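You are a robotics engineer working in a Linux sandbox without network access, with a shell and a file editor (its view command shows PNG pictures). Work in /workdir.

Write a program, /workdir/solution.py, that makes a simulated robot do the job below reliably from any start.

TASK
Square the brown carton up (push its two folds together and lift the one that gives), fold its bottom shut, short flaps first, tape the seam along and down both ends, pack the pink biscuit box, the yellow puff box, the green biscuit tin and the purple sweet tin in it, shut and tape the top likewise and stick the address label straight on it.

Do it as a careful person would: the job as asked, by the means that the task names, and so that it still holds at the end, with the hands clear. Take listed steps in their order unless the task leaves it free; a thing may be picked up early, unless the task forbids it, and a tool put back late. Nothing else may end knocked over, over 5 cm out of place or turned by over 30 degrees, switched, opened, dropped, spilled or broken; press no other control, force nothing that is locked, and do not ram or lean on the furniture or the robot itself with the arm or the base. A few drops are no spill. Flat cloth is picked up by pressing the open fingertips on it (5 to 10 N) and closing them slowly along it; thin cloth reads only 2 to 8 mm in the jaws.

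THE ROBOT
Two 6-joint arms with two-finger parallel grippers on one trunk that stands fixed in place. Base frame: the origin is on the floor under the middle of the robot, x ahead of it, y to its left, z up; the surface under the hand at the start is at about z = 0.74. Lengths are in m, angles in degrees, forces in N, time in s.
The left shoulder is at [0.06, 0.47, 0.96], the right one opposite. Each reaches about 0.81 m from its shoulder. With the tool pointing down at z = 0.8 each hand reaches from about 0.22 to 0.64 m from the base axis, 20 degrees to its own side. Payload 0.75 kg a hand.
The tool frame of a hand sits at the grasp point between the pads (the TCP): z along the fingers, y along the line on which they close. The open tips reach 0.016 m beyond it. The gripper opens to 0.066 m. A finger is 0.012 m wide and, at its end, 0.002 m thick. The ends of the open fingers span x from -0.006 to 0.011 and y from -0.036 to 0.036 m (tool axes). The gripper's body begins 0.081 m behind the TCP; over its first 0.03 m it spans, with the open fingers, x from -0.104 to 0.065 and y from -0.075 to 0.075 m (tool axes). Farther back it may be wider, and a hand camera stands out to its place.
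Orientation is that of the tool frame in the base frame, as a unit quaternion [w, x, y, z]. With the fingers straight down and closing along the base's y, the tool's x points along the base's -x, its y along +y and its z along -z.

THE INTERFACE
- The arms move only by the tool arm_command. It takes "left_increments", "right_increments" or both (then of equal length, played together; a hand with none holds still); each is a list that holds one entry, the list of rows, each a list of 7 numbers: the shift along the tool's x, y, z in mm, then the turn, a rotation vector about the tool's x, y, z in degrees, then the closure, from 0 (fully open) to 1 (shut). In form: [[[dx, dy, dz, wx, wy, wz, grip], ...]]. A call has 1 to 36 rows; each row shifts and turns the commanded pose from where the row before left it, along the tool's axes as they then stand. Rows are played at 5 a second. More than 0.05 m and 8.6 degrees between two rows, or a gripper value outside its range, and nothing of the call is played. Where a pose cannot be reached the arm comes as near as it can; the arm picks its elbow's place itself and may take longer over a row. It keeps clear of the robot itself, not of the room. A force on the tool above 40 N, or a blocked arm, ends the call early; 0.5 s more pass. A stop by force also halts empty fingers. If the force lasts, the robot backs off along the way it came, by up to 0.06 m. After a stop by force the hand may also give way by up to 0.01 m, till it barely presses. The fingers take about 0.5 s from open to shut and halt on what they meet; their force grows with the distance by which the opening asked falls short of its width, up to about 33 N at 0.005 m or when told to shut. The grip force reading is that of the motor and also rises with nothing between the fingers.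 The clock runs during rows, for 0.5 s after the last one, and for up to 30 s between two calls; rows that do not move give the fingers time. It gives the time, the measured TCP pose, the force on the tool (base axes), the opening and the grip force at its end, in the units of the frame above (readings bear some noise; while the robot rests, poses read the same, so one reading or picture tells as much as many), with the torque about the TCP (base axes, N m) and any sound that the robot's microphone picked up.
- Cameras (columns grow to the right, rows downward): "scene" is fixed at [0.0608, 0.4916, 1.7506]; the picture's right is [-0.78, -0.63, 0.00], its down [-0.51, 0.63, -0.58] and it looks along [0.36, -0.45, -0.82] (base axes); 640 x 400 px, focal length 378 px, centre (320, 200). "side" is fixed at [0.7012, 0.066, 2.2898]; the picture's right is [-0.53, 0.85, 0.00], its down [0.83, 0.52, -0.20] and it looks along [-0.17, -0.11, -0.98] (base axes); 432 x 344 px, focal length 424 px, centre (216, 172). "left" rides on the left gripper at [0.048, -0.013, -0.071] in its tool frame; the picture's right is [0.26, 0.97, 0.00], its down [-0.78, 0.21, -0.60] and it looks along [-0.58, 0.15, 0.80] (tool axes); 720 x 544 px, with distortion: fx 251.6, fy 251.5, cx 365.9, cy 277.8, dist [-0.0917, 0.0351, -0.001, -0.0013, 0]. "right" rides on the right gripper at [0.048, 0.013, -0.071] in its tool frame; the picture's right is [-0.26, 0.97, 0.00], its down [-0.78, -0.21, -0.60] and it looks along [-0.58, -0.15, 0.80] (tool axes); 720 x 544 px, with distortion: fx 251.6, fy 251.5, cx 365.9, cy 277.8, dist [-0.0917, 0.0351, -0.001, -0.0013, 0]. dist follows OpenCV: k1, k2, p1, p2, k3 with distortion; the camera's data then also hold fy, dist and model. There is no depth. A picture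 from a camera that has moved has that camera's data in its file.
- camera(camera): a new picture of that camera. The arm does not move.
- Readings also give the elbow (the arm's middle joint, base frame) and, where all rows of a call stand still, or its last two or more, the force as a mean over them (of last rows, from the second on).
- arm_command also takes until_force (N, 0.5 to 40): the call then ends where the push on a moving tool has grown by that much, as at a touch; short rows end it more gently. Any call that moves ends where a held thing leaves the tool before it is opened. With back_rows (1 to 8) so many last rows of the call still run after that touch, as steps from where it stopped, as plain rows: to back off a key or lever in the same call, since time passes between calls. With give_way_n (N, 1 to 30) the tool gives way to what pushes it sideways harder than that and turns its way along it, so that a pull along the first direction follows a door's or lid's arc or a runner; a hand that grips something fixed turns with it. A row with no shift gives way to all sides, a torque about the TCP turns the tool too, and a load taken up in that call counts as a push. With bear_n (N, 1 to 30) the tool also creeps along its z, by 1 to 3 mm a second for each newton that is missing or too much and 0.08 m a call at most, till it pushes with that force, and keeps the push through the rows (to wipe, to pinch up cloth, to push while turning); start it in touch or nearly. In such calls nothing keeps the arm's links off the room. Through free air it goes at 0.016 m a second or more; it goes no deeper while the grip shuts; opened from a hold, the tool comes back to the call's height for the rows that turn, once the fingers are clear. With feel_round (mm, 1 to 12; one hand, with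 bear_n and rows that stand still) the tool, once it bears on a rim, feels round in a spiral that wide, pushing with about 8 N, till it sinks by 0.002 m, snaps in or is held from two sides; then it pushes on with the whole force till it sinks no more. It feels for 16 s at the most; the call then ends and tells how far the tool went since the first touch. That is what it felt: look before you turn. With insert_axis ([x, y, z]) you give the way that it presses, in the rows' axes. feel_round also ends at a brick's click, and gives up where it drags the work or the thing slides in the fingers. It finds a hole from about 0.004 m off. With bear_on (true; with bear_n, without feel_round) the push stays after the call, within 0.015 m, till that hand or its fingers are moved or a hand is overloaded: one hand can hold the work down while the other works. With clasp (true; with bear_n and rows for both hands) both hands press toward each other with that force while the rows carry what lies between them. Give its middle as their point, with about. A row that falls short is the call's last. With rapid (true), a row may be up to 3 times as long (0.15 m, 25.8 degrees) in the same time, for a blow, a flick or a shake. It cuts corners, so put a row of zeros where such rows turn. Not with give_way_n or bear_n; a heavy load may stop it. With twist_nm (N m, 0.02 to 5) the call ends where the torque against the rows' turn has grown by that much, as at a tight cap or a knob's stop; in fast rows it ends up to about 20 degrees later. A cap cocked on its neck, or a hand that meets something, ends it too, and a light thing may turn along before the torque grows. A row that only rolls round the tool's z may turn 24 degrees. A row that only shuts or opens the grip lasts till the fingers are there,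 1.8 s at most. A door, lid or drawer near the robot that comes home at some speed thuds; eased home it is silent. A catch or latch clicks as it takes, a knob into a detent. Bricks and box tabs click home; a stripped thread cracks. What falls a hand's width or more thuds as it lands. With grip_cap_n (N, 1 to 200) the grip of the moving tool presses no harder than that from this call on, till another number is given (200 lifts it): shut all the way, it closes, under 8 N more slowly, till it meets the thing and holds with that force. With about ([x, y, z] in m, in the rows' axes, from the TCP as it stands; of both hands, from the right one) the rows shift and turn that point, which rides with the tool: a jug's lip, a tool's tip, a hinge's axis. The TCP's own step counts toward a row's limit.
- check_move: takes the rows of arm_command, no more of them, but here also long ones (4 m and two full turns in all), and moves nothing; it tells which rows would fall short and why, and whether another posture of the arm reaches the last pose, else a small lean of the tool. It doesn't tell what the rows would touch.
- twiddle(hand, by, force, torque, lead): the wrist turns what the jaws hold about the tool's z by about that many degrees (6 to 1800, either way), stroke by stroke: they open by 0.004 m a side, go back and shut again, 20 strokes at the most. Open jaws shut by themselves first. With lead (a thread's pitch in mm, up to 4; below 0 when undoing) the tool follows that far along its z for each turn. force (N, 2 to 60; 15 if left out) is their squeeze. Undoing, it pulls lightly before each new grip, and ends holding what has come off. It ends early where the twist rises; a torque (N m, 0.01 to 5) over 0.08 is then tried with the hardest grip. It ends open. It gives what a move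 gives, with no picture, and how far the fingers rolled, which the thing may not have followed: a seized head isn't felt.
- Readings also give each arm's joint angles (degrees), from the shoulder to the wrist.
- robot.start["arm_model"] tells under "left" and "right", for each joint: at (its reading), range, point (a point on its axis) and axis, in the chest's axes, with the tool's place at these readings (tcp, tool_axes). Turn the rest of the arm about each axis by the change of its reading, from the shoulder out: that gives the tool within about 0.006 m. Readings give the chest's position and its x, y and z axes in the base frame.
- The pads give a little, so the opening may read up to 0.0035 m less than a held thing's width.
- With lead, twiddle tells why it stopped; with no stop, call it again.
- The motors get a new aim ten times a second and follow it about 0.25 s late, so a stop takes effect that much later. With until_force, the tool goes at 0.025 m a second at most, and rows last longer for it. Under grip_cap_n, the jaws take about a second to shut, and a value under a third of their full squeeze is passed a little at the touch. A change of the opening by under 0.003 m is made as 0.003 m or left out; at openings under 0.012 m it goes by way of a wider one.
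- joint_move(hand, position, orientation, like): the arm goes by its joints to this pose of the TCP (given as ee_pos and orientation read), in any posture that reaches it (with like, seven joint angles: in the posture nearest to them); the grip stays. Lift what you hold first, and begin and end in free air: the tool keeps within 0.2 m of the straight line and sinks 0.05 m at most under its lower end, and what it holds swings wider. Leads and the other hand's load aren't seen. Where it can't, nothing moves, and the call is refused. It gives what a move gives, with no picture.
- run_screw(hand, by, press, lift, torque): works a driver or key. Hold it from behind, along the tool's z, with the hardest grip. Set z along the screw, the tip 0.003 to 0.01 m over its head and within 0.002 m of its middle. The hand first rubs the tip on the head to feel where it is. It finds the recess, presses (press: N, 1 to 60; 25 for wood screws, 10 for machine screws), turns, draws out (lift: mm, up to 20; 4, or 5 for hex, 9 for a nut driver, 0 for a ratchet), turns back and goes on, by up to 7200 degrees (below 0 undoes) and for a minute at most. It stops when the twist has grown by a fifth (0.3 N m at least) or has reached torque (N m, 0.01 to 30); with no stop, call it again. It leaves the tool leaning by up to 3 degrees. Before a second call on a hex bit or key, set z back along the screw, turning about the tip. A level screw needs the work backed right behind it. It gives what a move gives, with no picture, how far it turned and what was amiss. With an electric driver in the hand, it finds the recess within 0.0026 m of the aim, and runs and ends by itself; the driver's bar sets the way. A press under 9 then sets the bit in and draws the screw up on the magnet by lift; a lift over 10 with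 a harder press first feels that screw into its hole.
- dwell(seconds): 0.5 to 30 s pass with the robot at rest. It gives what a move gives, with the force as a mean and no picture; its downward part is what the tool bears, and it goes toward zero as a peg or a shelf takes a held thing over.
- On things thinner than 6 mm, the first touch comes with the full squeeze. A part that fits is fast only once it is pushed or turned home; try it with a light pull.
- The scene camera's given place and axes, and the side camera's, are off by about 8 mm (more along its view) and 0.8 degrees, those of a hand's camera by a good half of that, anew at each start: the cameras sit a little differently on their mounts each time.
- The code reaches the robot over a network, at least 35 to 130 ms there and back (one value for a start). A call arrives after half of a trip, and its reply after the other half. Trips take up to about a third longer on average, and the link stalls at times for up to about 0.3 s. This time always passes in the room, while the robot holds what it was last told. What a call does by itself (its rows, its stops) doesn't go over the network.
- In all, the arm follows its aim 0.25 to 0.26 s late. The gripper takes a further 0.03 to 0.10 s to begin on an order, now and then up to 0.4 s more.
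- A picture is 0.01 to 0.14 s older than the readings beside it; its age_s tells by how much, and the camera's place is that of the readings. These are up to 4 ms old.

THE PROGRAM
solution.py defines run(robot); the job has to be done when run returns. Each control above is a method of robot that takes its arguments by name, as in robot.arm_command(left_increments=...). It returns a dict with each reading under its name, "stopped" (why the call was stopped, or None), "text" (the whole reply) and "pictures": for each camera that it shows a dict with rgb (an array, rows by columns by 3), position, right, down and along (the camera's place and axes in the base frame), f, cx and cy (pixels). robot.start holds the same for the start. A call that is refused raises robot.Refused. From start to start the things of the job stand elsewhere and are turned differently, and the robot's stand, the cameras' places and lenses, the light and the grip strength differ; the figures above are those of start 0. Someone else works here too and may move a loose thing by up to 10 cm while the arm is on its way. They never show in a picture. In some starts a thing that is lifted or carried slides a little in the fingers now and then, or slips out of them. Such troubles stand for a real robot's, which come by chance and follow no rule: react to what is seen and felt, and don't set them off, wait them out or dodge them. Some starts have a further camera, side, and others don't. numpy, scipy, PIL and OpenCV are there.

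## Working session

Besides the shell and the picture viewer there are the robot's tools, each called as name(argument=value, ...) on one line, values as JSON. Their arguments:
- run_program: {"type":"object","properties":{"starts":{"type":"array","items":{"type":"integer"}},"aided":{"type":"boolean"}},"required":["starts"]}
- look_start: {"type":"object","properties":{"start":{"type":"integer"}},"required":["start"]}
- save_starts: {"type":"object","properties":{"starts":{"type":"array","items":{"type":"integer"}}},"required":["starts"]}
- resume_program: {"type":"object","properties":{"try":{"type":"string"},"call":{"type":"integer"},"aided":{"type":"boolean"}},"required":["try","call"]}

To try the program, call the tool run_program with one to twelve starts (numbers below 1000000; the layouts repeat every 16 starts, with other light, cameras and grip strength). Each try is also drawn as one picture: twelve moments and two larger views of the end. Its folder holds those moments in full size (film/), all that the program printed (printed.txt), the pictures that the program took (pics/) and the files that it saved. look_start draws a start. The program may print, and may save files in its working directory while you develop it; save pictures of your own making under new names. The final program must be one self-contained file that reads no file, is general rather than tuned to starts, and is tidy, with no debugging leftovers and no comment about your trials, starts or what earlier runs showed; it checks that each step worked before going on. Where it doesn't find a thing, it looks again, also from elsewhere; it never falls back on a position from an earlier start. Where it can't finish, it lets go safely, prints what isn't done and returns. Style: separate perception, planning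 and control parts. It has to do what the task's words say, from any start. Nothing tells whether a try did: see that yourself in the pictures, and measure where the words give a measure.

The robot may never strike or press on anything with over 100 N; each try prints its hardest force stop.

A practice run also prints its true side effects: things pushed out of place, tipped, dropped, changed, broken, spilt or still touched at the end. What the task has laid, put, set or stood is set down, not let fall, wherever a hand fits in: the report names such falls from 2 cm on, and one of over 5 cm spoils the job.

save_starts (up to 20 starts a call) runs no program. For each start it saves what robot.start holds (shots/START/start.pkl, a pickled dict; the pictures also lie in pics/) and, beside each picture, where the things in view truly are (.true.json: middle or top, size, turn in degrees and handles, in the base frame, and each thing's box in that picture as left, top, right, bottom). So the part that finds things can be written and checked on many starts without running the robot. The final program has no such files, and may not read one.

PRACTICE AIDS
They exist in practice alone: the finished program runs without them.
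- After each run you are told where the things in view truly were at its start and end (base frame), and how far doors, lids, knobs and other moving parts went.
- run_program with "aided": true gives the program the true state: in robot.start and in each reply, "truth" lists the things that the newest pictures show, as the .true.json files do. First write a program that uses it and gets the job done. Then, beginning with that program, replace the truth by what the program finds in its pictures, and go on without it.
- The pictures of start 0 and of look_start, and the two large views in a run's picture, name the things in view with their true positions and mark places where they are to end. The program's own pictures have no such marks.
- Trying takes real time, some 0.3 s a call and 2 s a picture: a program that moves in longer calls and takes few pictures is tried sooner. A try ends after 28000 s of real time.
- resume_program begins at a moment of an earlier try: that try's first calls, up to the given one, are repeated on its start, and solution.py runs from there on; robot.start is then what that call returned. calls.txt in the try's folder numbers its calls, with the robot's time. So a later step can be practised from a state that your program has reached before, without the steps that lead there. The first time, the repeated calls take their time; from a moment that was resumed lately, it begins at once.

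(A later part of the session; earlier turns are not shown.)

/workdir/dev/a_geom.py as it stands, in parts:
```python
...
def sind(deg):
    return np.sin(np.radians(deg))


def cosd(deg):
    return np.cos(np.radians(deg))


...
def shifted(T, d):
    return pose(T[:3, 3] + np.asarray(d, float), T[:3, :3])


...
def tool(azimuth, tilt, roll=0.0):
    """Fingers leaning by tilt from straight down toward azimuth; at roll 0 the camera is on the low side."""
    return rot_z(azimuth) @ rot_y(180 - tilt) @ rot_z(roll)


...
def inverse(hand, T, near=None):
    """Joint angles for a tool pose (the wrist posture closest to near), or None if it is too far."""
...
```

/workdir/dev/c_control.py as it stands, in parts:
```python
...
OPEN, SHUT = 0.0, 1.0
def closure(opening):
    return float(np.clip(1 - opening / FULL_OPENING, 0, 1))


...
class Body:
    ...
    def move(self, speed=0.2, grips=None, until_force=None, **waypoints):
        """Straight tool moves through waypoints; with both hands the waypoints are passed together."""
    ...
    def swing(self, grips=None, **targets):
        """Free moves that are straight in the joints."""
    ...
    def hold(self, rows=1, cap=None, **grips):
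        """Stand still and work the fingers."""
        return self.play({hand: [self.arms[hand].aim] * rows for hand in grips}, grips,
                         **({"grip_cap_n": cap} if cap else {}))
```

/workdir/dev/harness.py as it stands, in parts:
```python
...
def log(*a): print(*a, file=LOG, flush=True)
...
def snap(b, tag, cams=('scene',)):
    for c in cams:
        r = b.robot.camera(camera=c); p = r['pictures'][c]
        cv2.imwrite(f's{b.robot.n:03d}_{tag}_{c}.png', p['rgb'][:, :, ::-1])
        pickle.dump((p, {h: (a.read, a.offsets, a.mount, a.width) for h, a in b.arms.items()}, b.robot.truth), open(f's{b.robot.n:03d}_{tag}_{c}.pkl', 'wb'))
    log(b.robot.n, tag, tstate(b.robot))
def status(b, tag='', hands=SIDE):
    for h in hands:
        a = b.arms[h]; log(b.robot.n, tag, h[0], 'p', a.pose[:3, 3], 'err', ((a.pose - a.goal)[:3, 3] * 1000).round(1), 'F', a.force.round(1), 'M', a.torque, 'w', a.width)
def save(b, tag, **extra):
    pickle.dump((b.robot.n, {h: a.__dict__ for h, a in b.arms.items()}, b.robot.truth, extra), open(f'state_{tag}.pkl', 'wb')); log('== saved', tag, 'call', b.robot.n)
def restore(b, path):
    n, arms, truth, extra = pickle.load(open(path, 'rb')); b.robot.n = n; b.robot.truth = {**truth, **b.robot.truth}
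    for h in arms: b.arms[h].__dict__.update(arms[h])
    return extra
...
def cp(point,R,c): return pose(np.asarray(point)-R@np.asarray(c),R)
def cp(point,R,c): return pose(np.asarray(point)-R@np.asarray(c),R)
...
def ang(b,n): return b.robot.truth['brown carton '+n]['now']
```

```bash
cd /workdir/dev; cat > e2.py <<'E'
def experiment(b):
    restore(b,'../013_start2/state_a90.pkl')
    L,R=b.arms['left'],b.arms['right']
    snap(b,'held',['side','right','left'])
    b.move(0.08,right=shifted(R.goal,(0,-0.03,0.0))); snap(b,'b1')
    b.move(0.08,right=shifted(R.goal,(0,-0.05,0.01))); snap(b,'b2')
    b.move(0.08,right=shifted(R.goal,(0,-0.08,0.02))); snap(b,'b3')
    b.move(0.08,left=shifted(L.goal,(0,0.02,0.06))); snap(b,'b4')
    b.robot.dwell(seconds=10); snap(b,'w',['scene','right','left']); save(b,'free')
E
./mk e2.py
```

```text
(no output)
```

resume_program(try="013_start2", call=36, aided=true)

```text
start 2: the program ran to its end; ended at 64 s after 15 calls; force stops 0; side effects: none; picture: runs/014_start2/film.png
truly, at the start (base frame, m): brown carton middle [0.45, 0.045, 0.742], turned -90.0 degrees; pink biscuit box middle [0.372, 0.39, 0.766], turned -90.0 degrees; brown carton inside top [0.407, 0.045, 0.818], turned -90.0 degrees; yellow puff box middle [0.468, 0.39, 0.766], turned -90.0 degrees; green biscuit tin middle [0.372, 0.282, 0.766], turned -90.0 degrees; purple sweet tin middle [0.468, 0.282, 0.766], turned -90.0 degrees; address label middle [0.654, -0.345, 0.815], turned -90.0 degrees; order board middle [0.42, 0.345, 0.744], turned -90.0 degrees; brown carton back bottom flap middle [0.363, -0.105, 0.751], turned to 0.0 degrees (shut 90.0, open 0.0); brown carton front bottom flap middle [0.363, 0.045, 0.742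], turned to 0.0 degrees (shut 90.0, open 0.0); brown carton left bottom flap middle [0.367, 0.08, 0.748], turned to 0.0 degrees (shut 90.0, open 0.0); brown carton right bottom flap middle [0.367, -0.14, 0.744], turned to -0.0 degrees (shut 90.0, open 0.0); brown carton back wall middle [0.45, -0.105, 0.751], turned to 178.0 degrees (shut 90.0, open 0.0); brown carton left wall middle [0.45, 0.08, 0.748], turned to 2.0 degrees (shut 90.0, open 0.0); brown carton right wall middle [0.45, -0.14, 0.744], turned to 2.0 degrees (shut 90.0, open 0.0); brown carton back top flap middle [0.536, -0.105, 0.751], turned to 0.0 degrees (shut 90.0, open 0.0)
truly, at the end (base frame, m): brown carton middle [0.449, 0.053, 0.742], turned -90.0 degrees; pink biscuit box middle [0.372, 0.39, 0.766], turned -90.0 degrees; brown carton inside top [0.407, 0.053, 0.819], turned -90.0 degrees; yellow puff box middle [0.468, 0.39, 0.766], turned -90.0 degrees; green biscuit tin middle [0.372, 0.282, 0.766], turned -90.0 degrees; purple sweet tin middle [0.473, 0.284, 0.766], turned -90.0 degrees; address label middle [0.654, -0.345, 0.815], turned -90.0 degrees; brown carton left wall middle [0.449, 0.096, 0.778], turned to 26.0 degrees (shut 90.0, open 0.0); brown carton left top flap middle [0.531, 0.097, 0.778], turned to 0.0 degrees (shut 90.0, open 0.0); brown carton left bottom flap middle [0.366, 0.096, 0.778], turned to 0.0 degrees (shut 90.0, open 0.0); order board middle [0.42, 0.345, 0.744], turned -90.0 degrees; brown carton right wall middle [0.45, -0.126, 0.775], turned to 26.0 degrees (shut 90.0, open 0.0); brown carton front top flap middle [0.535, 0.053, 0.742], turned to 0.3 degrees (shut 90.0, open 0.0); brown carton front bottom flap middle [0.362, 0.052, 0.742], turned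 to -0.0 degrees (shut 90.0, open 0.0); brown carton back wall middle [0.449, -0.082, 0.811], turned to 154.0 degrees (shut 90.0, open 0.0); blue tape gun middle [0.46, -0.37, 0.769], turned 10.0 degrees
truly, parts that move: brown carton back bottom flap turns from 90 (shut) to 0 (open) degrees: 0 at the start, 0 to 0 on the way, 0 at the end; brown carton front bottom flap turns from 90 (shut) to 0 (open) degrees: 0 at the start, 0 to 0 on the way, -0 at the end; brown carton left bottom flap turns from 90 (shut) to 0 (open) degrees: 0 at the start, 0 to 0 on the way, 0 at the end; brown carton right bottom flap turns from 90 (shut) to 0 (open) degrees: -0 at the start, -0 to -0 on the way, -0 at the end; brown carton back wall turns from 90 (shut) to 0 (open) degrees: 178 at the start, 89.6 to 178 on the way, 154 at the end; brown carton left wall turns from 90 (shut) to 0 (open) degrees: 2 at the start, 2 to 90.4 on the way, 26 at the end; brown carton right wall turns from 90 (shut) to 0 (open) degrees: 2 at the start, 2 to 90.4 on the way, 26 at the end; brown carton back top flap turns from 90 (shut) to 0 (open) degrees: 0 at the start, 0 to 0 on the way, 0 at the end
```

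```bash
cd /workdir; dev/last "s*held*.png s*_w_*.png" -c 3 -s 0.65 | cut -c1-150
```

```text
014_start2/
39 held carton [0.449, 0.056, 0.783] yaw -90.0 tilt 11 bbf=0 btf=0 bw=110 fbf=-0 ftf=0 lbf=0 ltf=0 lw=70 rbf=-0 rtf=-0 rw=70 
41 b1 carton [0.449, 0.056, 0.786] yaw -90.0 tilt 13 bbf=0 btf=0 bw=134 fbf=-0 ftf=0 lbf=0 ltf=0 lw=46 rbf=-0 rtf=-0 rw=46 
43 b2 carton [0.449, 0.054, 0.772] yaw -90.0 tilt 5 bbf=0 btf=0 bw=134 fbf~-0 ftf=0 lbf=0 ltf=0 lw=46 rbf=-0 rtf=-0 rw=46 
45 b3 carton [0.449, 0.053, 0.742] yaw -90.0 tilt 0 bbf~0 btf~0 bw=154 fbf=-0 ftf=0 lbf=0 ltf=0 lw=26 rbf~-0 rtf=-0 rw=26 
47 b4 carton [0.449, 0.053, 0.742] yaw -90.0 tilt 0 bbf~0 btf~0 bw=154 fbf=-0 ftf=0 lbf=0 ltf=0 lw=26 rbf~-0 rtf~-0 rw=26 
51 w carton [0.449, 0.053, 0.742] yaw -90.0 tilt 0 bbf~0 btf~0 bw=154 fbf=-0 ftf=0 lbf=0 ltf=0 lw=26 rbf~-0 rtf~-0 rw=26 
== saved free call 51
```

View /workdir/v/a.png

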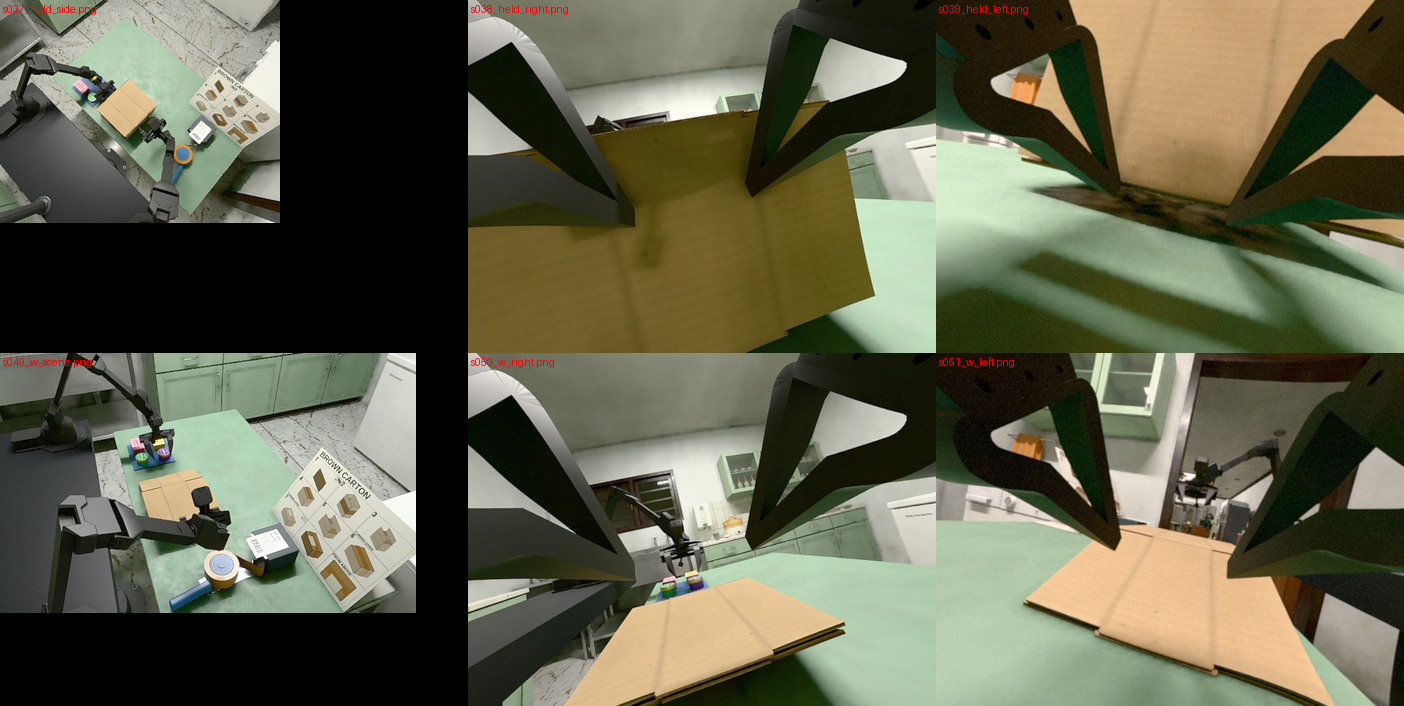

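```bash
cd /workdir/dev; cat > e2.py <<'E'
def vee(t,y0,x=0.449,w=0.04,tilt=25,up=0.0):
    R=tool(90,tilt,90)
    if R[0,0]>0: R=tool(90,tilt,-90)
    P=np.array([x,y0-0.15*cosd(t),0.7435+0.15*sind(t)]); u=np.array([0,cosd(tilt),sind(tilt)])
    n=np.array([0,-sind(t),-cosd(t)]) if t>90-tilt else -u
    rhs=[x,P[2]+0.0035+up-w/2*u[2],0.0035+P@n+w/2*u@n]
    M=np.linalg.solve(np.array([X,Z,n]),rhs)
    return cp(M,R,(0.0025,0,0.017))
def experiment(b):
    restore(b,'../014_start2/state_free.pkl')
    L,R=b.arms['left'],b.arms['right']
    y0=-0.057; C=(0.008,0,0.017)
    Tl=cp((0.449,0.166,0.7455),tool(-90,20,180),C)
    b.swing(left=shifted(L.goal,(0,-0.02,0.08)),right=shifted(R.goal,(0,0.03,0.03)))
    q=inverse('left',shifted(Tl,(0,0.005,0.09)),L.aim); log(q,L.aim)
    b.swing(left=q,right=inverse('right',shifted(vee(26,y0),(0,-0.025,0.05)),R.aim),grips={'right':closure(0.04)})
    b.move(0.06,left=[shifted(Tl,(0,0.005,0.01)),Tl],right=[shifted(vee(26,y0),(0,-0.015,0.008)),vee(26,y0,up=0.008)]); status(b,'at'); snap(b,'at',['scene','right']); save(b,'at')
    last=26
    for t,up,fy,fz in ((45,0.006,3,-1),(60,0.003,3,-2),(72,0,4,-8)):
        R.push=np.array([0,fy,fz]); L.push=np.array([0,-2,0])
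        b.move(0.05,left=Tl,right=[vee(a,y0,up=up) for a in np.linspace(last,t,5)[1:]]); last=t; status(b,f'a{t}'); snap(b,f'a{t}')
    save(b,'a72')
    R.push=np.array([0,5,-13]); b.hold(3,right=R.grip); L.push=np.zeros(3)
    b.move(0.05,left=shifted(Tl,(0,0.02,0.02))); b.move(0.15,left=shifted(Tl,(0,0.12,0.15))); status(b,'alone'); snap(b,'alone')
    for t,fy,fz in ((90,3,-10),(105,2,-7),(120,1,-5),(135,0,-4),(150,0,-3)):
        R.push=np.array([0,fy,fz])
        b.move(0.05,right=[vee(a,y0) for a in np.linspace(last,t,5)[1:]]); last=t; status(b,f'a{t}',['right']); snap(b,f'a{t}'); save(b,f'a{t}')
    R.push=np.zeros(3)
    for t in (120,90,70):
        b.move(0.05,right=[vee(a,y0,up=0.004) for a in np.linspace(last,t,5)[1:]]) if t>70 else b.move(0.05,right=shifted(R.goal,(0,-0.08,0.02))); last=t; snap(b,f'r{t}')
    b.robot.dwell(seconds=10); snap(b,'w'); save(b,'free')
E
./mk e2.py
```

```text
(no output)
```

resume_program(try="014_start2", call=51, aided=true)

```text
start 2: the program ran to its end; ended at 108 s after 33 calls; force stops 0; side effects: post board was pushed out of place; picture: runs/015_start2/film.png
truly, at the start (base frame, m): brown carton middle [0.45, 0.045, 0.742], turned -90.0 degrees; pink biscuit box middle [0.372, 0.39, 0.766], turned -90.0 degrees; brown carton inside top [0.407, 0.045, 0.818], turned -90.0 degrees; yellow puff box middle [0.468, 0.39, 0.766], turned -90.0 degrees; green biscuit tin middle [0.372, 0.282, 0.766], turned -90.0 degrees; purple sweet tin middle [0.468, 0.282, 0.766], turned -90.0 degrees; address label middle [0.654, -0.345, 0.815], turned -90.0 degrees; order board middle [0.42, 0.345, 0.744], turned -90.0 degrees; brown carton back bottom flap middle [0.363, -0.105, 0.751], turned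 to 0.0 degrees (shut 90.0, open 0.0); brown carton front bottom flap middle [0.363, 0.045, 0.742], turned to 0.0 degrees (shut 90.0, open 0.0); brown carton left bottom flap middle [0.367, 0.08, 0.748], turned to 0.0 degrees (shut 90.0, open 0.0); brown carton right bottom flap middle [0.367, -0.14, 0.744], turned to -0.0 degrees (shut 90.0, open 0.0); brown carton back wall middle [0.45, -0.105, 0.751], turned to 178.0 degrees (shut 90.0, open 0.0); brown carton left wall middle [0.45, 0.08, 0.748], turned to 2.0 degrees (shut 90.0, open 0.0); brown carton right wall middle [0.45, -0.14, 0.744], turned to 2.0 degrees (shut 90.0, open 0.0); brown carton back top flap middle [0.536, -0.105, 0.751], turned to 0.0 degrees (shut 90.0, open 0.0)
truly, at the end (base frame, m): brown carton middle [0.446, 0.273, 0.742], turned -89.0 degrees; pink biscuit box middle [0.367, 0.526, 0.766], turned -87.0 degrees; brown carton inside top [0.404, 0.271, 0.818], turned -89.0 degrees; yellow puff box middle [0.463, 0.53, 0.766], turned -88.0 degrees; green biscuit tin middle [0.372, 0.418, 0.766], turned -88.0 degrees; purple sweet tin middle [0.473, 0.424, 0.766], turned -87.0 degrees; address label middle [0.654, -0.345, 0.815], turned -90.0 degrees; brown carton left wall middle [0.445, 0.318, 0.781], turned to 28.6 degrees (shut 90.0, open 0.0); brown carton left top flap middle [0.528, 0.32, 0.781], turned to 0.0 degrees (shut 90.0, open 0.0); brown carton left bottom flap middle [0.363, 0.315, 0.781], turned to 0.0 degrees (shut 90.0, open 0.0); brown carton back wall middle [0.45, 0.141, 0.817], turned to 151.4 degrees (shut 90.0, open 0.0); brown carton front top flap middle [0.533, 0.275, 0.742], turned to 0.3 degrees (shut 90.0, open 0.0); brown carton front bottom flap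 middle [0.36, 0.27, 0.742], turned to 0.0 degrees (shut 90.0, open 0.0); brown carton back top flap middle [0.536, 0.143, 0.817], turned to 0.0 degrees (shut 90.0, open 0.0); brown carton back bottom flap middle [0.363, 0.139, 0.817], turned to 0.0 degrees (shut 90.0, open 0.0); brown carton right wall middle [0.451, 0.096, 0.778], turned to 28.6 degrees (shut 90.0, open 0.0)
truly, parts that move: brown carton back bottom flap turns from 90 (shut) to 0 (open) degrees: 0 at the start, 0 to 0 on the way, 0 at the end; brown carton front bottom flap turns from 90 (shut) to 0 (open) degrees: 0 at the start, 0 to 0 on the way, 0 at the end; brown carton left bottom flap turns from 90 (shut) to 0 (open) degrees: 0 at the start, 0 to 0 on the way, 0 at the end; brown carton right bottom flap turns from 90 (shut) to 0 (open) degrees: -0 at the start, -0.1 to -0 on the way, -0.1 at the end; brown carton back wall turns from 90 (shut) to 0 (open) degrees: 178 at the start, 89.6 to 178 on the way, 151.4 at the end; brown carton left wall turns from 90 (shut) to 0 (open) degrees: 2 at the start, 2 to 90.4 on the way, 28.6 at the end; brown carton right wall turns from 90 (shut) to 0 (open) degrees: 2 at the start, 2 to 90.4 on the way, 28.6 at the end; brown carton back top flap turns from 90 (shut) to 0 (open) degrees: 0 at the start, 0 to 0 on the way, 0 at the end
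```

```bash
cd /workdir; dev/last "s*scene.png" -c 4 -s 0.55 | cut -c1-150
```

```text
015_start2/
[ 29.184  27.681  94.802  23.01   49.808 105.399] [  19.114   22.652  103.627   65.226   55.089 -111.742]
54 at l p [0.448 0.18  0.757] err [-1.4  1.  -1.5] F [-3.6  2.8  2.6] M [ 0.08  0.1  -0.06] w 0.0653
54 at r p [ 0.452 -0.183  0.825] err [ 0.4 -0.8 -2.5] F [-3.7 -2.7  1.3] M [0.01 0.1  0.03] w 0.0399
56 at carton [0.449, 0.053, 0.742] yaw -90.0 tilt 0 bbf=0 btf=0 bw=154 fbf=-0 ftf~0 lbf=0 ltf=0 lw=26 rbf=-0 rtf=-0 rw=26 
== saved at call 56
57 a45 l p [0.448 0.179 0.758] err [-0.7 -0.4 -0.8] F [-2.9  2.   2.9] M [ 0.02  0.03 -0.07] w 0.0657
57 a45 r p [ 0.446 -0.15   0.862] err [-5.1  2.6 -4.5] F [ 0.1 -0.5 -4.2] M [ 0.05 -0.06 -0.02] w 0.0403
58 a45 carton [0.448, 0.051, 0.742] yaw -90.0 tilt 0 bbf=0 btf=0 bw=134 fbf~-0 ftf~0 lbf=0 ltf=0 lw=46 rbf=-0 rtf=-0 rw=46 
59 a60 l p [0.448 0.179 0.758] err [-0.7 -0.6 -1. ] F [-3.2  3.9  1.5] M [ 0.04  0.   -0.05] w 0.0653
59 a60 r p [ 0.448 -0.119  0.885] err [-3.1  0.9 -2.2] F [-4.6 -4.7  0.3] M [ 0.05 -0.08 -0.07] w 0.0403
60 a60 carton [0.449, 0.05, 0.742] yaw -90.0 tilt 0 bbf=0 btf=0 bw=118 fbf~-0 ftf~0 lbf=0 ltf=0 lw=62 rbf=-0 rtf=-0 rw=62 
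61 a72 l p [0.449 0.179 0.757] err [-0.2  0.  -1.3] F [-2.2  5.   2.8] M [-0.02  0.01 -0.05] w 0.0657
61 a72 r p [ 0.449 -0.091  0.896] err [-2.2  1.  -0.6] F [-5.3 -7.1  7.6] M [ 0.02 -0.02 -0.02] w 0.0419
62 a72 carton [0.449, 0.05, 0.742] yaw -90.0 tilt 0 bbf=0 btf=0 bw=106 fbf~-0 ftf~0 lbf=0 ltf=0 lw=74 rbf=-0 rtf=-0 rw=74 
== saved a72 call 62
65 alone l p [0.448 0.299 0.906] err [-0.7 -0.2 -2.8] F [ 0.4  0.4 -3. ] M [-0.06 -0.12  0.06] w 0.0657
65 alone r p [ 0.44  -0.082  0.887] err [-11.5   9.8  -9.5] F [-0.3  1.   0.2] M [-0.01  0.1   0.01] w 0.0399
66 alone carton [0.441, 0.104, 0.749] yaw -90.0 tilt 4 bbf=0 btf=0 bw=130 fbf~-0 ftf~0 lbf~0 ltf=0 lw=50 rbf=-0 rtf=-0 rw=50 
67 a90 r p [ 0.444 -0.048  0.891] err [ -7.7   1.2 -13. ] F [-5.2 -5.9 -0.5] M [ 0.06 -0.05 -0.05] w 0.0403
68 a90 carton [0.442, 0.132, 0.748] yaw -90.0 tilt 3 bbf=0 btf=0 bw=127 fbf~-0 ftf~0 lbf=0 ltf=0 lw=53 rbf=-0 rtf=-0 rw=53 
== saved a90 call 68
69 a105 r p [ 0.449 -0.017  0.892] err [-2.1 -2.4 -6.5] F [-6.  -8.6  3.3] M [ 0.09 -0.03 -0.01] w 0.0403
70 a105 carton [0.446, 0.136, 0.742] yaw -89.0 tilt 0 bbf=0 btf=0 bw=111 fbf~-0 ftf~0 lbf=0 ltf=0 lw=69 rbf=-0 rtf=-0 rw=69 
== saved a105 call 70
71 a120 r p [0.456 0.011 0.878] err [ 4.9 -6.5 -5.4] F [-5.4 -7.9  1.7] M [ 0.15 -0.04 -0.05] w 0.0403
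72 a120 carton [0.45, 0.192, 0.742] yaw -88.0 tilt 0 bbf=0 btf=0 bw=123 fbf~-0 ftf~0 lbf=0 ltf=0 lw=57 rbf=-0 rtf=-0 rw=57 
== saved a120 call 72
73 a135 r p [0.457 0.034 0.853] err [ 5.9 -7.9 -6.6] F [-6.3 -9.8  0.4] M [ 0.12 -0.03 -0.04] w 0.0403
74 a135 carton [0.449, 0.243, 0.742] yaw -88.0 tilt 0 bbf=0 btf=0 bw=138 fbf~-0 ftf~0 lbf=0 ltf=0 lw=42 rbf=-0 rtf=-0 rw=42 
== saved a135 call 74
75 a150 r p [0.458 0.045 0.825] err [ 6.6 -9.  -4.3] F [-5.6 -9.1  2.9] M [-0.1   0.03  0.02] w 0.0403
76 a150 carton [0.448, 0.274, 0.742] yaw -87.0 tilt 0 bbf=0 btf=0 bw=151 fbf~-0 ftf~0 lbf=0 ltf=0 lw=29 rbf=-0 rtf=-0 rw=29 
== saved a150 call 76
78 r120 carton [0.446, 0.273, 0.742] yaw -89.0 tilt 0 bbf=0 btf=0 bw=151 fbf~-0 ftf~0 lbf=0 ltf=0 lw=29 rbf=-0 rtf=-0 rw=29 
80 r90 carton [0.446, 0.273, 0.742] yaw -89.0 tilt 0 bbf=0 btf=0 bw=151 fbf=0 ftf=0 lbf=0 ltf=0 lw=29 rbf~-0 rtf~-0 rw=29 
82 r70 carton [0.446, 0.273, 0.742] yaw -89.0 tilt 0 bbf=0 btf=0 bw=151 fbf=0 ftf=0 lbf=0 ltf=0 lw=29 rbf~-0 rtf~-0 rw=29 
84 w carton [0.446, 0.273, 0.742] yaw -89.0 tilt 0 bbf=0 btf=0 bw=151 fbf=0 ftf=0 lbf=0 ltf=0 lw=29 rbf~-0 rtf~-0 rw=29 
== saved free call 84
```

View /workdir/v/a.png

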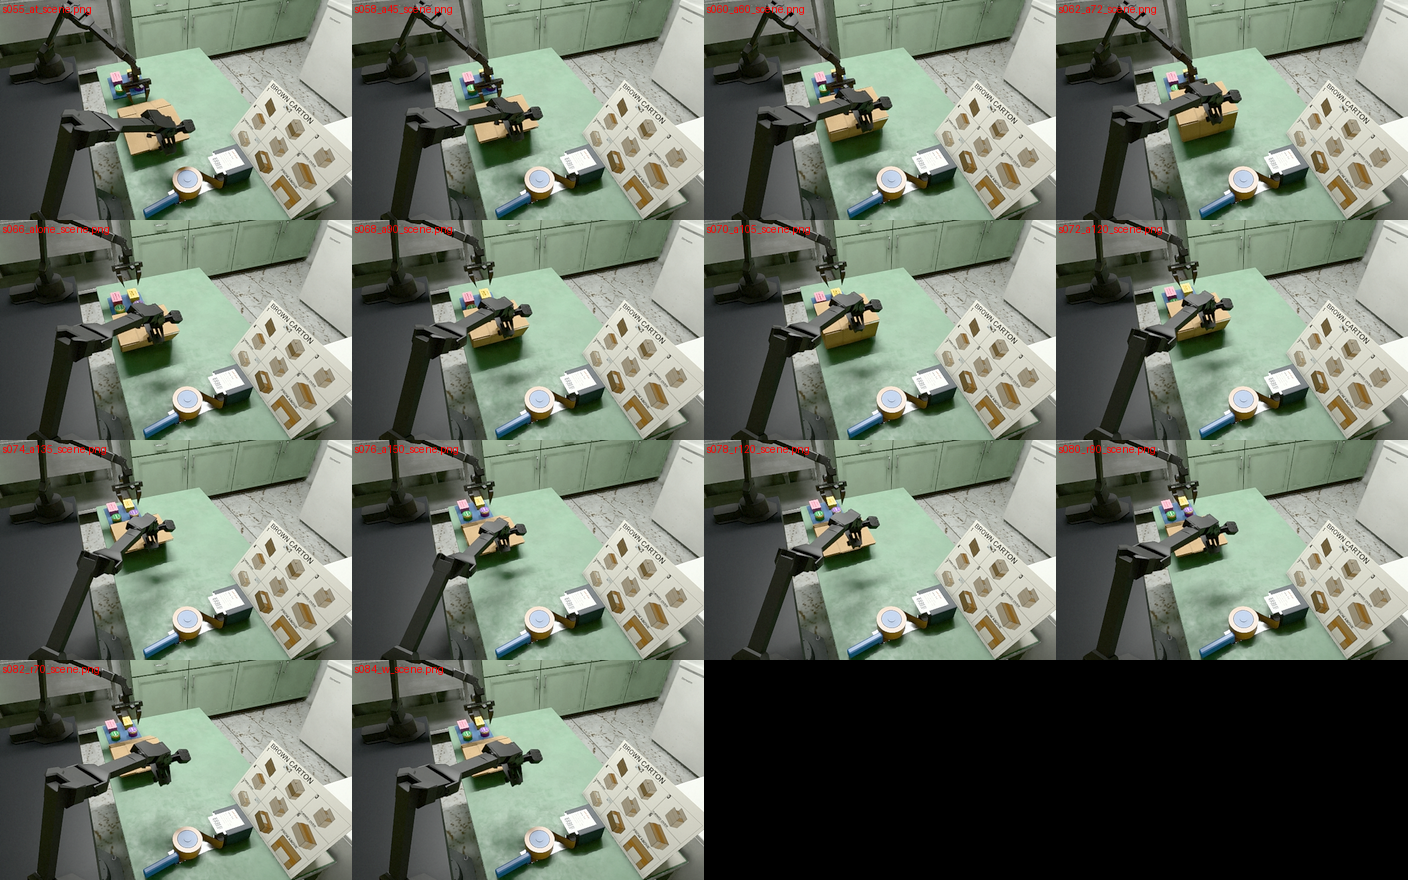

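```bash
cd /workdir/dev; python3 - <<'E'
s=open('e2.py').read()
s=s[:s.index('def experiment')]+'''def experiment(b):
    restore(b,'../015_start2/state_at.pkl')
    L,R=b.arms['left'],b.arms['right']
    y0=-0.06-0.07; C=(0.008,0,0.017)
    Tl=cp((0.449,0.164-0.07,0.7455),tool(-90,20,180),C)
    b.move(0.06,right=shifted(vee(26,y0,up=0.008),(0,-0.003,0)))
    b.move(0.04,left=Tl); snap(b,'pushed')
    y0=b.robot.truth['brown carton']['centre'][1]-0.11
    Tl=cp((0.449,y0+0.224,0.749),tool(-90,42,180),C)
    b.move(0.06,left=[shifted(L.goal,(0,0.005,0.01)),shifted(Tl,(0,0.004,0.005)),Tl],right=vee(26,y0,up=0.008)); status(b,'at')
    last=26
    for t,up,fy,fz in ((60,0.003,3,-2),(80,0,4,-4),(94,0,4,-10)):
        R.push=np.array([0,fy,fz]); L.push=np.array([0,-2,0])
        b.move(0.05,left=Tl,right=[vee(a,y0,up=up) for a in np.linspace(last,t,7)[1:]]); last=t; status(b,f'a{t}'); snap(b,f'a{t}')
    save(b,'a94')
    R.push=np.array([0,3,-13]); b.hold(3,right=R.grip); L.push=np.zeros(3)
    b.move(0.05,left=shifted(Tl,(0,0.02,0.01))); b.move(0.15,left=shifted(Tl,(0,0.18,0.12))); status(b,'alone'); snap(b,'alone')
    if ang(b,'left wall')<85: return
    for t,fy,fz in ((105,2,-10),(120,1,-6),(135,0,-4),(150,0,-3)):
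        R.push=np.array([0,fy,fz])
        b.move(0.05,right=[vee(a,y0) for a in np.linspace(last,t,5)[1:]]); last=t; status(b,f'a{t}',['right']); snap(b,f'a{t}'); save(b,f'a{t}')
    R.push=np.zeros(3)
    for t in (120,90,70):
        b.move(0.05,right=[vee(a,y0,up=0.004) for a in np.linspace(last,t,5)[1:]]) if t>70 else b.move(0.05,right=shifted(R.goal,(0,-0.08,0.02))); last=t; snap(b,f'r{t}')
    b.robot.dwell(seconds=10); snap(b,'w'); save(b,'free')
'''
open('e2.py','w').write(s)
E
./mk e2.py
```

```text
(no output)
```

resume_program(try="015_start2", call=56, aided=true)

```text
start 2: the program ran to its end; ended at 91 s after 14 calls; force stops 0; side effects: none; picture: runs/016_start2/film.png
truly, at the start (base frame, m): brown carton middle [0.45, 0.045, 0.742], turned -90.0 degrees; pink biscuit box middle [0.372, 0.39, 0.766], turned -90.0 degrees; brown carton inside top [0.407, 0.045, 0.818], turned -90.0 degrees; yellow puff box middle [0.468, 0.39, 0.766], turned -90.0 degrees; green biscuit tin middle [0.372, 0.282, 0.766], turned -90.0 degrees; purple sweet tin middle [0.468, 0.282, 0.766], turned -90.0 degrees; address label middle [0.654, -0.345, 0.815], turned -90.0 degrees; order board middle [0.42, 0.345, 0.744], turned -90.0 degrees; brown carton back bottom flap middle [0.363, -0.105, 0.751], turned to 0.0 degrees (shut 90.0, open 0.0); brown carton front bottom flap middle [0.363, 0.045, 0.742], turned to 0.0 degrees (shut 90.0, open 0.0); brown carton left bottom flap middle [0.367, 0.08, 0.748], turned to 0.0 degrees (shut 90.0, open 0.0); brown carton right bottom flap middle [0.367, -0.14, 0.744], turned to -0.0 degrees (shut 90.0, open 0.0); brown carton back wall middle [0.45, -0.105, 0.751], turned to 178.0 degrees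 (shut 90.0, open 0.0); brown carton left wall middle [0.45, 0.08, 0.748], turned to 2.0 degrees (shut 90.0, open 0.0); brown carton right wall middle [0.45, -0.14, 0.744], turned to 2.0 degrees (shut 90.0, open 0.0); brown carton back top flap middle [0.536, -0.105, 0.751], turned to 0.0 degrees (shut 90.0, open 0.0)
truly, at the end (base frame, m): brown carton middle [0.45, 0.004, 0.742], turned -91.0 degrees; pink biscuit box middle [0.372, 0.39, 0.766], turned -90.0 degrees; brown carton inside top [0.407, 0.004, 0.818], turned -91.0 degrees; yellow puff box middle [0.469, 0.392, 0.766], turned -89.0 degrees; green biscuit tin middle [0.373, 0.282, 0.766], turned -90.0 degrees; purple sweet tin middle [0.49, 0.32, 0.766], turned -102.0 degrees; address label middle [0.654, -0.345, 0.815], turned -90.0 degrees; brown carton back wall middle [0.448, -0.127, 0.819], turned to 150.8 degrees (shut 90.0, open 0.0); brown carton back bottom flap middle [0.362, -0.126, 0.819], turned to 0.0 degrees (shut 90.0, open 0.0); brown carton back top flap middle [0.534, -0.128, 0.819], turned to 0.0 degrees (shut 90.0, open 0.0); brown carton right wall middle [0.448, -0.173, 0.779], turned to 29.2 degrees (shut 90.0, open 0.0); order board middle [0.421, 0.345, 0.744], turned -90.0 degrees; brown carton right bottom flap middle [0.365, -0.172, 0.779], turned to -0.0 degrees (shut 90.0, open 0.0); brown carton right top flap middle [0.53, -0.174, 0.779], turned to -0.1 degrees (shut 90.0, open 0.0); brown carton left wall middle [0.45, 0.049, 0.782], turned to 29.2 degrees (shut 90.0, open 0.0); brown carton front bottom flap middle [0.363, 0.005, 0.742], turned to 0.0 degrees (shut 90.0, open 0.0)
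truly, parts that move: brown carton back bottom flap turns from 90 (shut) to 0 (open) degrees: 0 at the start, 0 to 0 on the way, 0 at the end; brown carton front bottom flap turns from 90 (shut) to 0 (open) degrees: 0 at the start, 0 to 0 on the way, 0 at the end; brown carton left bottom flap turns from 90 (shut) to 0 (open) degrees: 0 at the start, 0 to 0 on the way, 0 at the end; brown carton right bottom flap turns from 90 (shut) to 0 (open) degrees: -0 at the start, -0 to -0 on the way, -0 at the end; brown carton back wall turns from 90 (shut) to 0 (open) degrees: 178 at the start, 150.8 to 178 on the way, 150.8 at the end; brown carton left wall turns from 90 (shut) to 0 (open) degrees: 2 at the start, 2 to 29.2 on the way, 29.2 at the end; brown carton right wall turns from 90 (shut) to 0 (open) degrees: 2 at the start, 2 to 29.2 on the way, 29.2 at the end; brown carton back top flap turns from 90 (shut) to 0 (open) degrees: 0 at the start, 0 to 0 on the way, 0 at the end
```

```bash
cd /workdir; dev/last | cut -c1-150
```

```text
016_start2/
59 pushed carton [0.451, -0.016, 0.742] yaw -90.0 tilt 0 bbf~0 btf=0 bw=154 fbf~-0 ftf~0 lbf=0 ltf=0 lw=26 rbf=-0 rtf=-0 rw=26 
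60 at l p [0.453 0.104 0.778] err [  4.  -11.3  21.3] F [-6.4  0.7 32.5] M [ 5.49 -0.53  1.01] w 0.0657
60 at r p [ 0.452 -0.253  0.826] err [ 0.3 -1.8 -1.6] F [-2.8 -1.6  2.5] M [0.01 0.07 0.08] w 0.0399
61 a60 l p [0.454 0.104 0.779] err [  5.4 -11.8  22.7] F [-4.6  1.9 27.4] M [ 4.55 -0.41  0.8 ] w 0.0657
61 a60 r p [ 0.447 -0.183  0.883] err [-5.   6.4 -3.6] F [-1.2 -1.  -1.3] M [-0.03 -0.07 -0.06] w 0.0399
62 a60 carton [0.45, 0.004, 0.742] yaw -91.0 tilt 0 bbf=0 btf=0 bw=151 fbf~-0 ftf=0 lbf=0 ltf=0 lw=29 rbf=-0 rtf~-0 rw=29 
63 a80 l p [0.454 0.103 0.779] err [  5.3 -11.9  22.7] F [-5.8  1.1 26.8] M [ 4.32 -0.4   0.7 ] w 0.0657
63 a80 r p [ 0.442 -0.133  0.897] err [-9.6  9.6 -4.7] F [-4.3 -3.6  0.1] M [ 0.06 -0.07 -0.05] w 0.0399
64 a80 carton [0.45, 0.004, 0.742] yaw -91.0 tilt 0 bbf=0 btf=0 bw=151 fbf=0 ftf=0 lbf=0 ltf=0 lw=29 rbf~-0 rtf~-0 rw=29 
65 a94 l p [0.454 0.103 0.779] err [  5.2 -11.9  22.6] F [-5.1  1.3 26.5] M [ 4.17 -0.41  0.62] w 0.0657
65 a94 r p [ 0.44  -0.102  0.893] err [-11.8   7.5 -11.1] F [-4.6 -4.   0.2] M [ 0.09 -0.05 -0.07] w 0.0399
66 a94 carton [0.45, 0.004, 0.742] yaw -91.0 tilt 0 bbf=0 btf=0 bw=151 fbf=0 ftf=0 lbf=0 ltf=0 lw=29 rbf~-0 rtf~-0 rw=29 
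== saved a94 call 66
69 alone l p [0.45  0.295 0.876] err [ 0.5 -0.7 -0. ] F [ 3.9 -0.7 -1.9] M [ 0.02 -0.03  0.08] w 0.0657
69 alone r p [ 0.441 -0.102  0.891] err [-10.7   6.6 -12.2] F [-1.4 -1.5  1.2] M [0.01 0.05 0.  ] w 0.0399
70 alone carton [0.45, 0.004, 0.742] yaw -91.0 tilt 0 bbf=0 btf=0 bw=151 fbf=0 ftf~0 lbf~0 ltf~0 lw=29 rbf=-0 rtf=-0 rw=29 
```

```bash
cd /workdir/dev; python3 - <<'E'
s=open('e2.py').read()
s=s.replace("""    Tl=cp((0.449,y0+0.224,0.749),tool(-90,42,180),C)
    b.move(0.06,left=[shifted(L.goal,(0,0.005,0.01)),shifted(Tl,(0,0.004,0.005)),Tl],right=vee(26,y0,up=0.008)); status(b,'at')
""","""    Tl=cp((0.449,y0+0.224,0.760),tool(-90,53),(-0.003,0,0.017))
    b.move(0.15,left=shifted(L.goal,(0,0.01,0.12))); b.swing(left=inverse('left',shifted(Tl,(0,0.005,0.10)),np.array([19,22,103,65,55,-111])))
    b.move(0.08,left=[shifted(Tl,(0,0.004,0.005)),Tl],right=vee(26,y0,up=0.008)); status(b,'at')
    b.move(0.03,left=shifted(Tl,(0,0,-0.008))); Tl0=L.goal; status(b,'low'); save(b,'at')
""").replace("((60,0.003,3,-2),(80,0,4,-4),(94,0,4,-10))","((60,0.003,3,-2),(80,0,4,-4),(93,0,4,-10))").replace("b.move(0.05,left=Tl,right=[vee","b.move(0.05,left=Tl0,right=[vee")
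open('e2.py','w').write(s)
E
./mk e2.py
```

```text
(no output)
```

resume_program(try="015_start2", call=56, aided=true)

```text
start 2: the program ran to its end; ended at 123 s after 33 calls; force stops 0; side effects: post carton right is still touched; post carton back is still touched; picture: runs/017_start2/film.png
truly, at the start (base frame, m): brown carton middle [0.45, 0.045, 0.742], turned -90.0 degrees; pink biscuit box middle [0.372, 0.39, 0.766], turned -90.0 degrees; brown carton inside top [0.407, 0.045, 0.818], turned -90.0 degrees; yellow puff box middle [0.468, 0.39, 0.766], turned -90.0 degrees; green biscuit tin middle [0.372, 0.282, 0.766], turned -90.0 degrees; purple sweet tin middle [0.468, 0.282, 0.766], turned -90.0 degrees; address label middle [0.654, -0.345, 0.815], turned -90.0 degrees; order board middle [0.42, 0.345, 0.744], turned -90.0 degrees; brown carton back bottom flap middle [0.363, -0.105, 0.751], turned to 0.0 degrees (shut 90.0, open 0.0); brown carton front bottom flap middle [0.363, 0.045, 0.742], turned to 0.0 degrees (shut 90.0, open 0.0); brown carton left bottom flap middle [0.367, 0.08, 0.748], turned to 0.0 degrees (shut 90.0, open 0.0); brown carton right bottom flap middle [0.367, -0.14, 0.744], turned to -0.0 degrees (shut 90.0, open 0.0); brown carton back wall middle [0.45, -0.105, 0.751], turned to 178.0 degrees (shut 90.0, open 0.0); brown carton left wall middle [0.45, 0.08, 0.748], turned to 2.0 degrees (shut 90.0, open 0.0); brown carton right wall middle [0.45, -0.14, 0.744], turned to 2.0 degrees (shut 90.0, open 0.0); brown carton back top flap middle [0.536, -0.105, 0.751], turned to 0.0 degrees (shut 90.0, open 0.0)
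truly, at the end (base frame, m): brown carton middle [0.447, -0.172, 0.756], turned -88.0 degrees; pink biscuit box middle [0.372, 0.39, 0.766], turned -90.0 degrees; brown carton inside top [0.406, -0.164, 0.833], turned -88.0 degrees; yellow puff box middle [0.468, 0.39, 0.766], turned -90.0 degrees; green biscuit tin middle [0.372, 0.282, 0.766], turned -90.0 degrees; purple sweet tin middle [0.473, 0.284, 0.766], turned -90.0 degrees; address label middle [0.654, -0.345, 0.815], turned -90.0 degrees; brown carton right wall middle [0.451, -0.247, 0.839], turned to 111.3 degrees (shut 90.0, open 0.0); brown carton back wall middle [0.446, -0.1, 0.892], turned to 68.7 degrees (shut 90.0, open 0.0); brown carton right top flap middle [0.534, -0.243, 0.837], turned to -0.1 degrees (shut 90.0, open 0.0); brown carton right bottom flap middle [0.369, -0.25, 0.84], turned to -0.0 degrees (shut 90.0, open 0.0); brown carton back top flap middle [0.533, -0.097, 0.89], turned to 0.0 degrees (shut 90.0, open 0.0); brown carton back bottom flap middle [0.36, -0.103, 0.893], turned to 0.0 degrees (shut 90.0, open 0.0); order board middle [0.42, 0.345, 0.744], turned -90.0 degrees; brown carton front bottom flap middle [0.36, -0.175, 0.758], turned to 0.3 degrees (shut 90.0, open 0.0); brown carton left wall middle [0.442, -0.025, 0.81], turned to 111.3 degrees (shut 90.0, open 0.0)
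truly, parts that move: brown carton back bottom flap turns from 90 (shut) to 0 (open) degrees: 0 at the start, 0 to 0 on the way, 0 at the end; brown carton front bottom flap turns from 90 (shut) to 0 (open) degrees: 0 at the start, 0 to 0.3 on the way, 0.3 at the end; brown carton left bottom flap turns from 90 (shut) to 0 (open) degrees: 0 at the start, 0 to 0 on the way, 0 at the end; brown carton right bottom flap turns from 90 (shut) to 0 (open) degrees: -0 at the start, -0 to -0 on the way, -0 at the end; brown carton back wall turns from 90 (shut) to 0 (open) degrees: 178 at the start, 45 to 178 on the way, 68.7 at the end; brown carton left wall turns from 90 (shut) to 0 (open) degrees: 2 at the start, 2 to 131.4 on the way, 111.3 at the end; brown carton right wall turns from 90 (shut) to 0 (open) degrees: 2 at the start, 2 to 135 on the way, 111.3 at the end; brown carton back top flap turns from 90 (shut) to 0 (open) degrees: 0 at the start, 0 to 0 on the way, 0 at the end
```

```bash
cd /workdir; dev/last | cut -c1-150
```

```text
017_start2/
59 pushed carton [0.45, -0.018, 0.742] yaw -90.0 tilt 0 bbf~0 btf=0 bw=154 fbf~-0 ftf~0 lbf=0 ltf=0 lw=26 rbf=-0 rtf=-0 rw=26 
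62 at l p [0.449 0.113 0.767] err [-0.3  1.8 -0.4] F [-2.9  1.6  3.1] M [-0.05  0.05 -0.18] w 0.0657
62 at r p [ 0.452 -0.255  0.829] err [ 0.6 -1.8  0.9] F [-2.6 -1.7  1.1] M [-0.04  0.09  0.09] w 0.0399
63 low l p [0.449 0.113 0.759] err [-0.3  1.2 -0.9] F [-3.1  1.9  2.8] M [-0.07  0.04 -0.11] w 0.0657
63 low r p [ 0.452 -0.255  0.829] err [ 0.7 -1.7  1. ] F [-2.  -1.3  0.9] M [-0.03  0.07  0.08] w 0.0399
== saved at call 63
64 a60 l p [0.45  0.114 0.758] err [ 1.4  2.5 -1.5] F [-1.9  4.6  2.9] M [-0.11 -0.04  0.09] w 0.0653
64 a60 r p [ 0.456 -0.198  0.888] err [ 4.  -6.9  1.3] F [-3.3 -7.7  5.9] M [-0.21  0.09 -0.05] w 0.0406
65 a60 carton [0.453, -0.011, 0.742] yaw -90.0 tilt 0 bbf=0 btf=0 bw=125 fbf~-0 ftf~0 lbf=0 ltf=0 lw=56 rbf=-0 rtf=-0 rw=56 
66 a80 l p [0.454 0.118 0.759] err [ 5.3  6.8 -1.3] F [0.1 7.2 2.4] M [ 0.    0.06 -0.28] w 0.0657
66 a80 r p [ 0.457 -0.145  0.912] err [ 5.8 -1.1 10.5] F [-3.3 -7.7 14.7] M [-0.26  0.08 -0.05] w 0.0396
67 a80 carton [0.455, -0.01, 0.742] yaw -90.0 tilt 0 bbf=0 btf=0 bw=102 fbf~-0 ftf~0 lbf=0 ltf=0 lw=78 rbf=-0 rtf=-0 rw=78 
68 a93 l p [0.456 0.12  0.758] err [ 6.9  8.7 -1.4] F [0.8 7.4 0.7] M [-0.09  0.07 -0.29] w 0.0657
68 a93 r p [ 0.457 -0.111  0.916] err [ 5.5  2.  12.3] F [ 0.8 -4.8 17.6] M [-0.25  0.1  -0.01] w 0.0389
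69 a93 carton [0.455, -0.011, 0.742] yaw -90.0 tilt 0 bbf=0 btf=0 bw=89 fbf~-0 ftf~0 lbf=0 ltf=0 lw=91 rbf=-0 rtf=-0 rw=91 
== saved a94 call 69
72 alone l p [0.449 0.292 0.887] err [-0.2  0.4 -0.9] F [ 5.2  0.1 -2.6] M [ 0.04 -0.08  0.06] w 0.0657
72 alone r p [ 0.457 -0.111  0.916] err [ 5.3  2.2 12.2] F [ 0.3 -2.7 18.7] M [-0.22  0.02 -0.08] w 0.0389
73 alone carton [0.455, -0.011, 0.742] yaw -90.0 tilt 0 bbf=0 btf=0 bw=89 fbf~-0 ftf~0 lbf=0 ltf~0 lw=91 rbf=-0 rtf=-0 rw=91 
74 a105 r p [ 0.457 -0.081  0.913] err [ 5.   4.1 14.4] F [ 0.9 -1.8 16.3] M [-0.06 -0.01 -0.05] w 0.0386
75 a105 carton [0.455, -0.011, 0.742] yaw -90.0 tilt 0 bbf=0 btf=0 bw=77 fbf~-0 ftf~0 lbf=0 ltf~0 lw=103 rbf=-0 rtf=-0 rw=103 
== saved a105 call 75
76 a120 r p [ 0.446 -0.05   0.88 ] err [-5.7  4.3 -4.3] F [-4.1 -2.3  3.5] M [-0.01  0.1   0.05] w 0.0396
77 a120 carton [0.444, -0.049, 0.742] yaw -89.0 tilt 0 bbf=0 btf=0 bw=49 fbf=0 ftf=0 lbf~0 ltf~0 lw=131 rbf=-0 rtf=-0 rw=132 
== saved a120 call 77
78 a135 r p [ 0.459 -0.031  0.873] err [ 7.  -1.5 13.2] F [-5.9 -9.3 16.8] M [-0.37  0.24  0.02] w 0.0396
79 a135 carton [0.457, -0.036, 0.742] yaw -90.0 tilt 0 bbf=0 btf=0 bw=45 fbf=0 ftf=0 lbf~0 ltf~0 lw~131 rbf=-0 rtf=-0 rw=135 
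== saved a135 call 79
80 a150 r p [ 0.469 -0.013  0.873] err [17.   4.4 44.2] F [-4.1 -7.2 29. ] M [-0.69  0.33  0.07] w 0.0389
81 a150 carton [0.467, -0.017, 0.742] yaw -90.0 tilt 0 bbf=0 btf=0 bw=45 fbf=0 ftf=0 lbf~0 ltf~0 lw~131 rbf=-0 rtf=-0 rw=135 
== saved a150 call 81
83 r120 carton [0.447, -0.041, 0.743] yaw -87.0 tilt 1 bbf=0 btf=0 bw=52 fbf=0 ftf=1 lbf~0 ltf~0 lw~131 rbf=-0 rtf=-0 rw=128 
85 r90 carton [0.447, -0.087, 0.745] yaw -87.0 tilt 2 bbf=0 btf=0 bw=64 fbf=0 ftf=1 lbf~0 ltf~0 lw=116 rbf=-0 rtf=-0 rw=116 
87 r70 carton [0.448, -0.166, 0.755] yaw -87.0 tilt 6 bbf=0 btf=0 bw=70 fbf=0 ftf~1 lbf~0 ltf~0 lw=110 rbf=-0 rtf=-0 rw=110 
89 w carton [0.447, -0.172, 0.756] yaw -88.0 tilt 7 bbf=0 btf=0 bw=69 fbf=0 ftf~1 lbf~0 ltf~0 lw=111 rbf=-0 rtf=-0 rw=111 
== saved free call 89
```

```bash
cd /workdir/dev; python3 - <<'E'
s=open('e2.py').read()
s=s[:s.index('def experiment')]+'''def letgo(b,tag):
    R=b.arms['right']; R.push=np.zeros(3)
    T=shifted(R.pose,(0,0,0.008))
    b.move(0.05,right=T,grips={'right':OPEN}); snap(b,tag+'0')
    b.move(0.05,right=shifted(T,(0,-0.04,0.01))); snap(b,tag+'1')
    b.move(0.08,right=shifted(T,(0,-0.12,0.03))); snap(b,tag+'2')
    b.robot.dwell(seconds=10); snap(b,tag+'w')
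def experiment(b):
    restore(b,'../017_start2/state_a94.pkl')
    b.robot.dwell(seconds=20); snap(b,'held')
    letgo(b,'r'); save(b,'free')
'''
open('e2.py','w').write(s)
E
./mk e2.py
```

```text
(no output)
```

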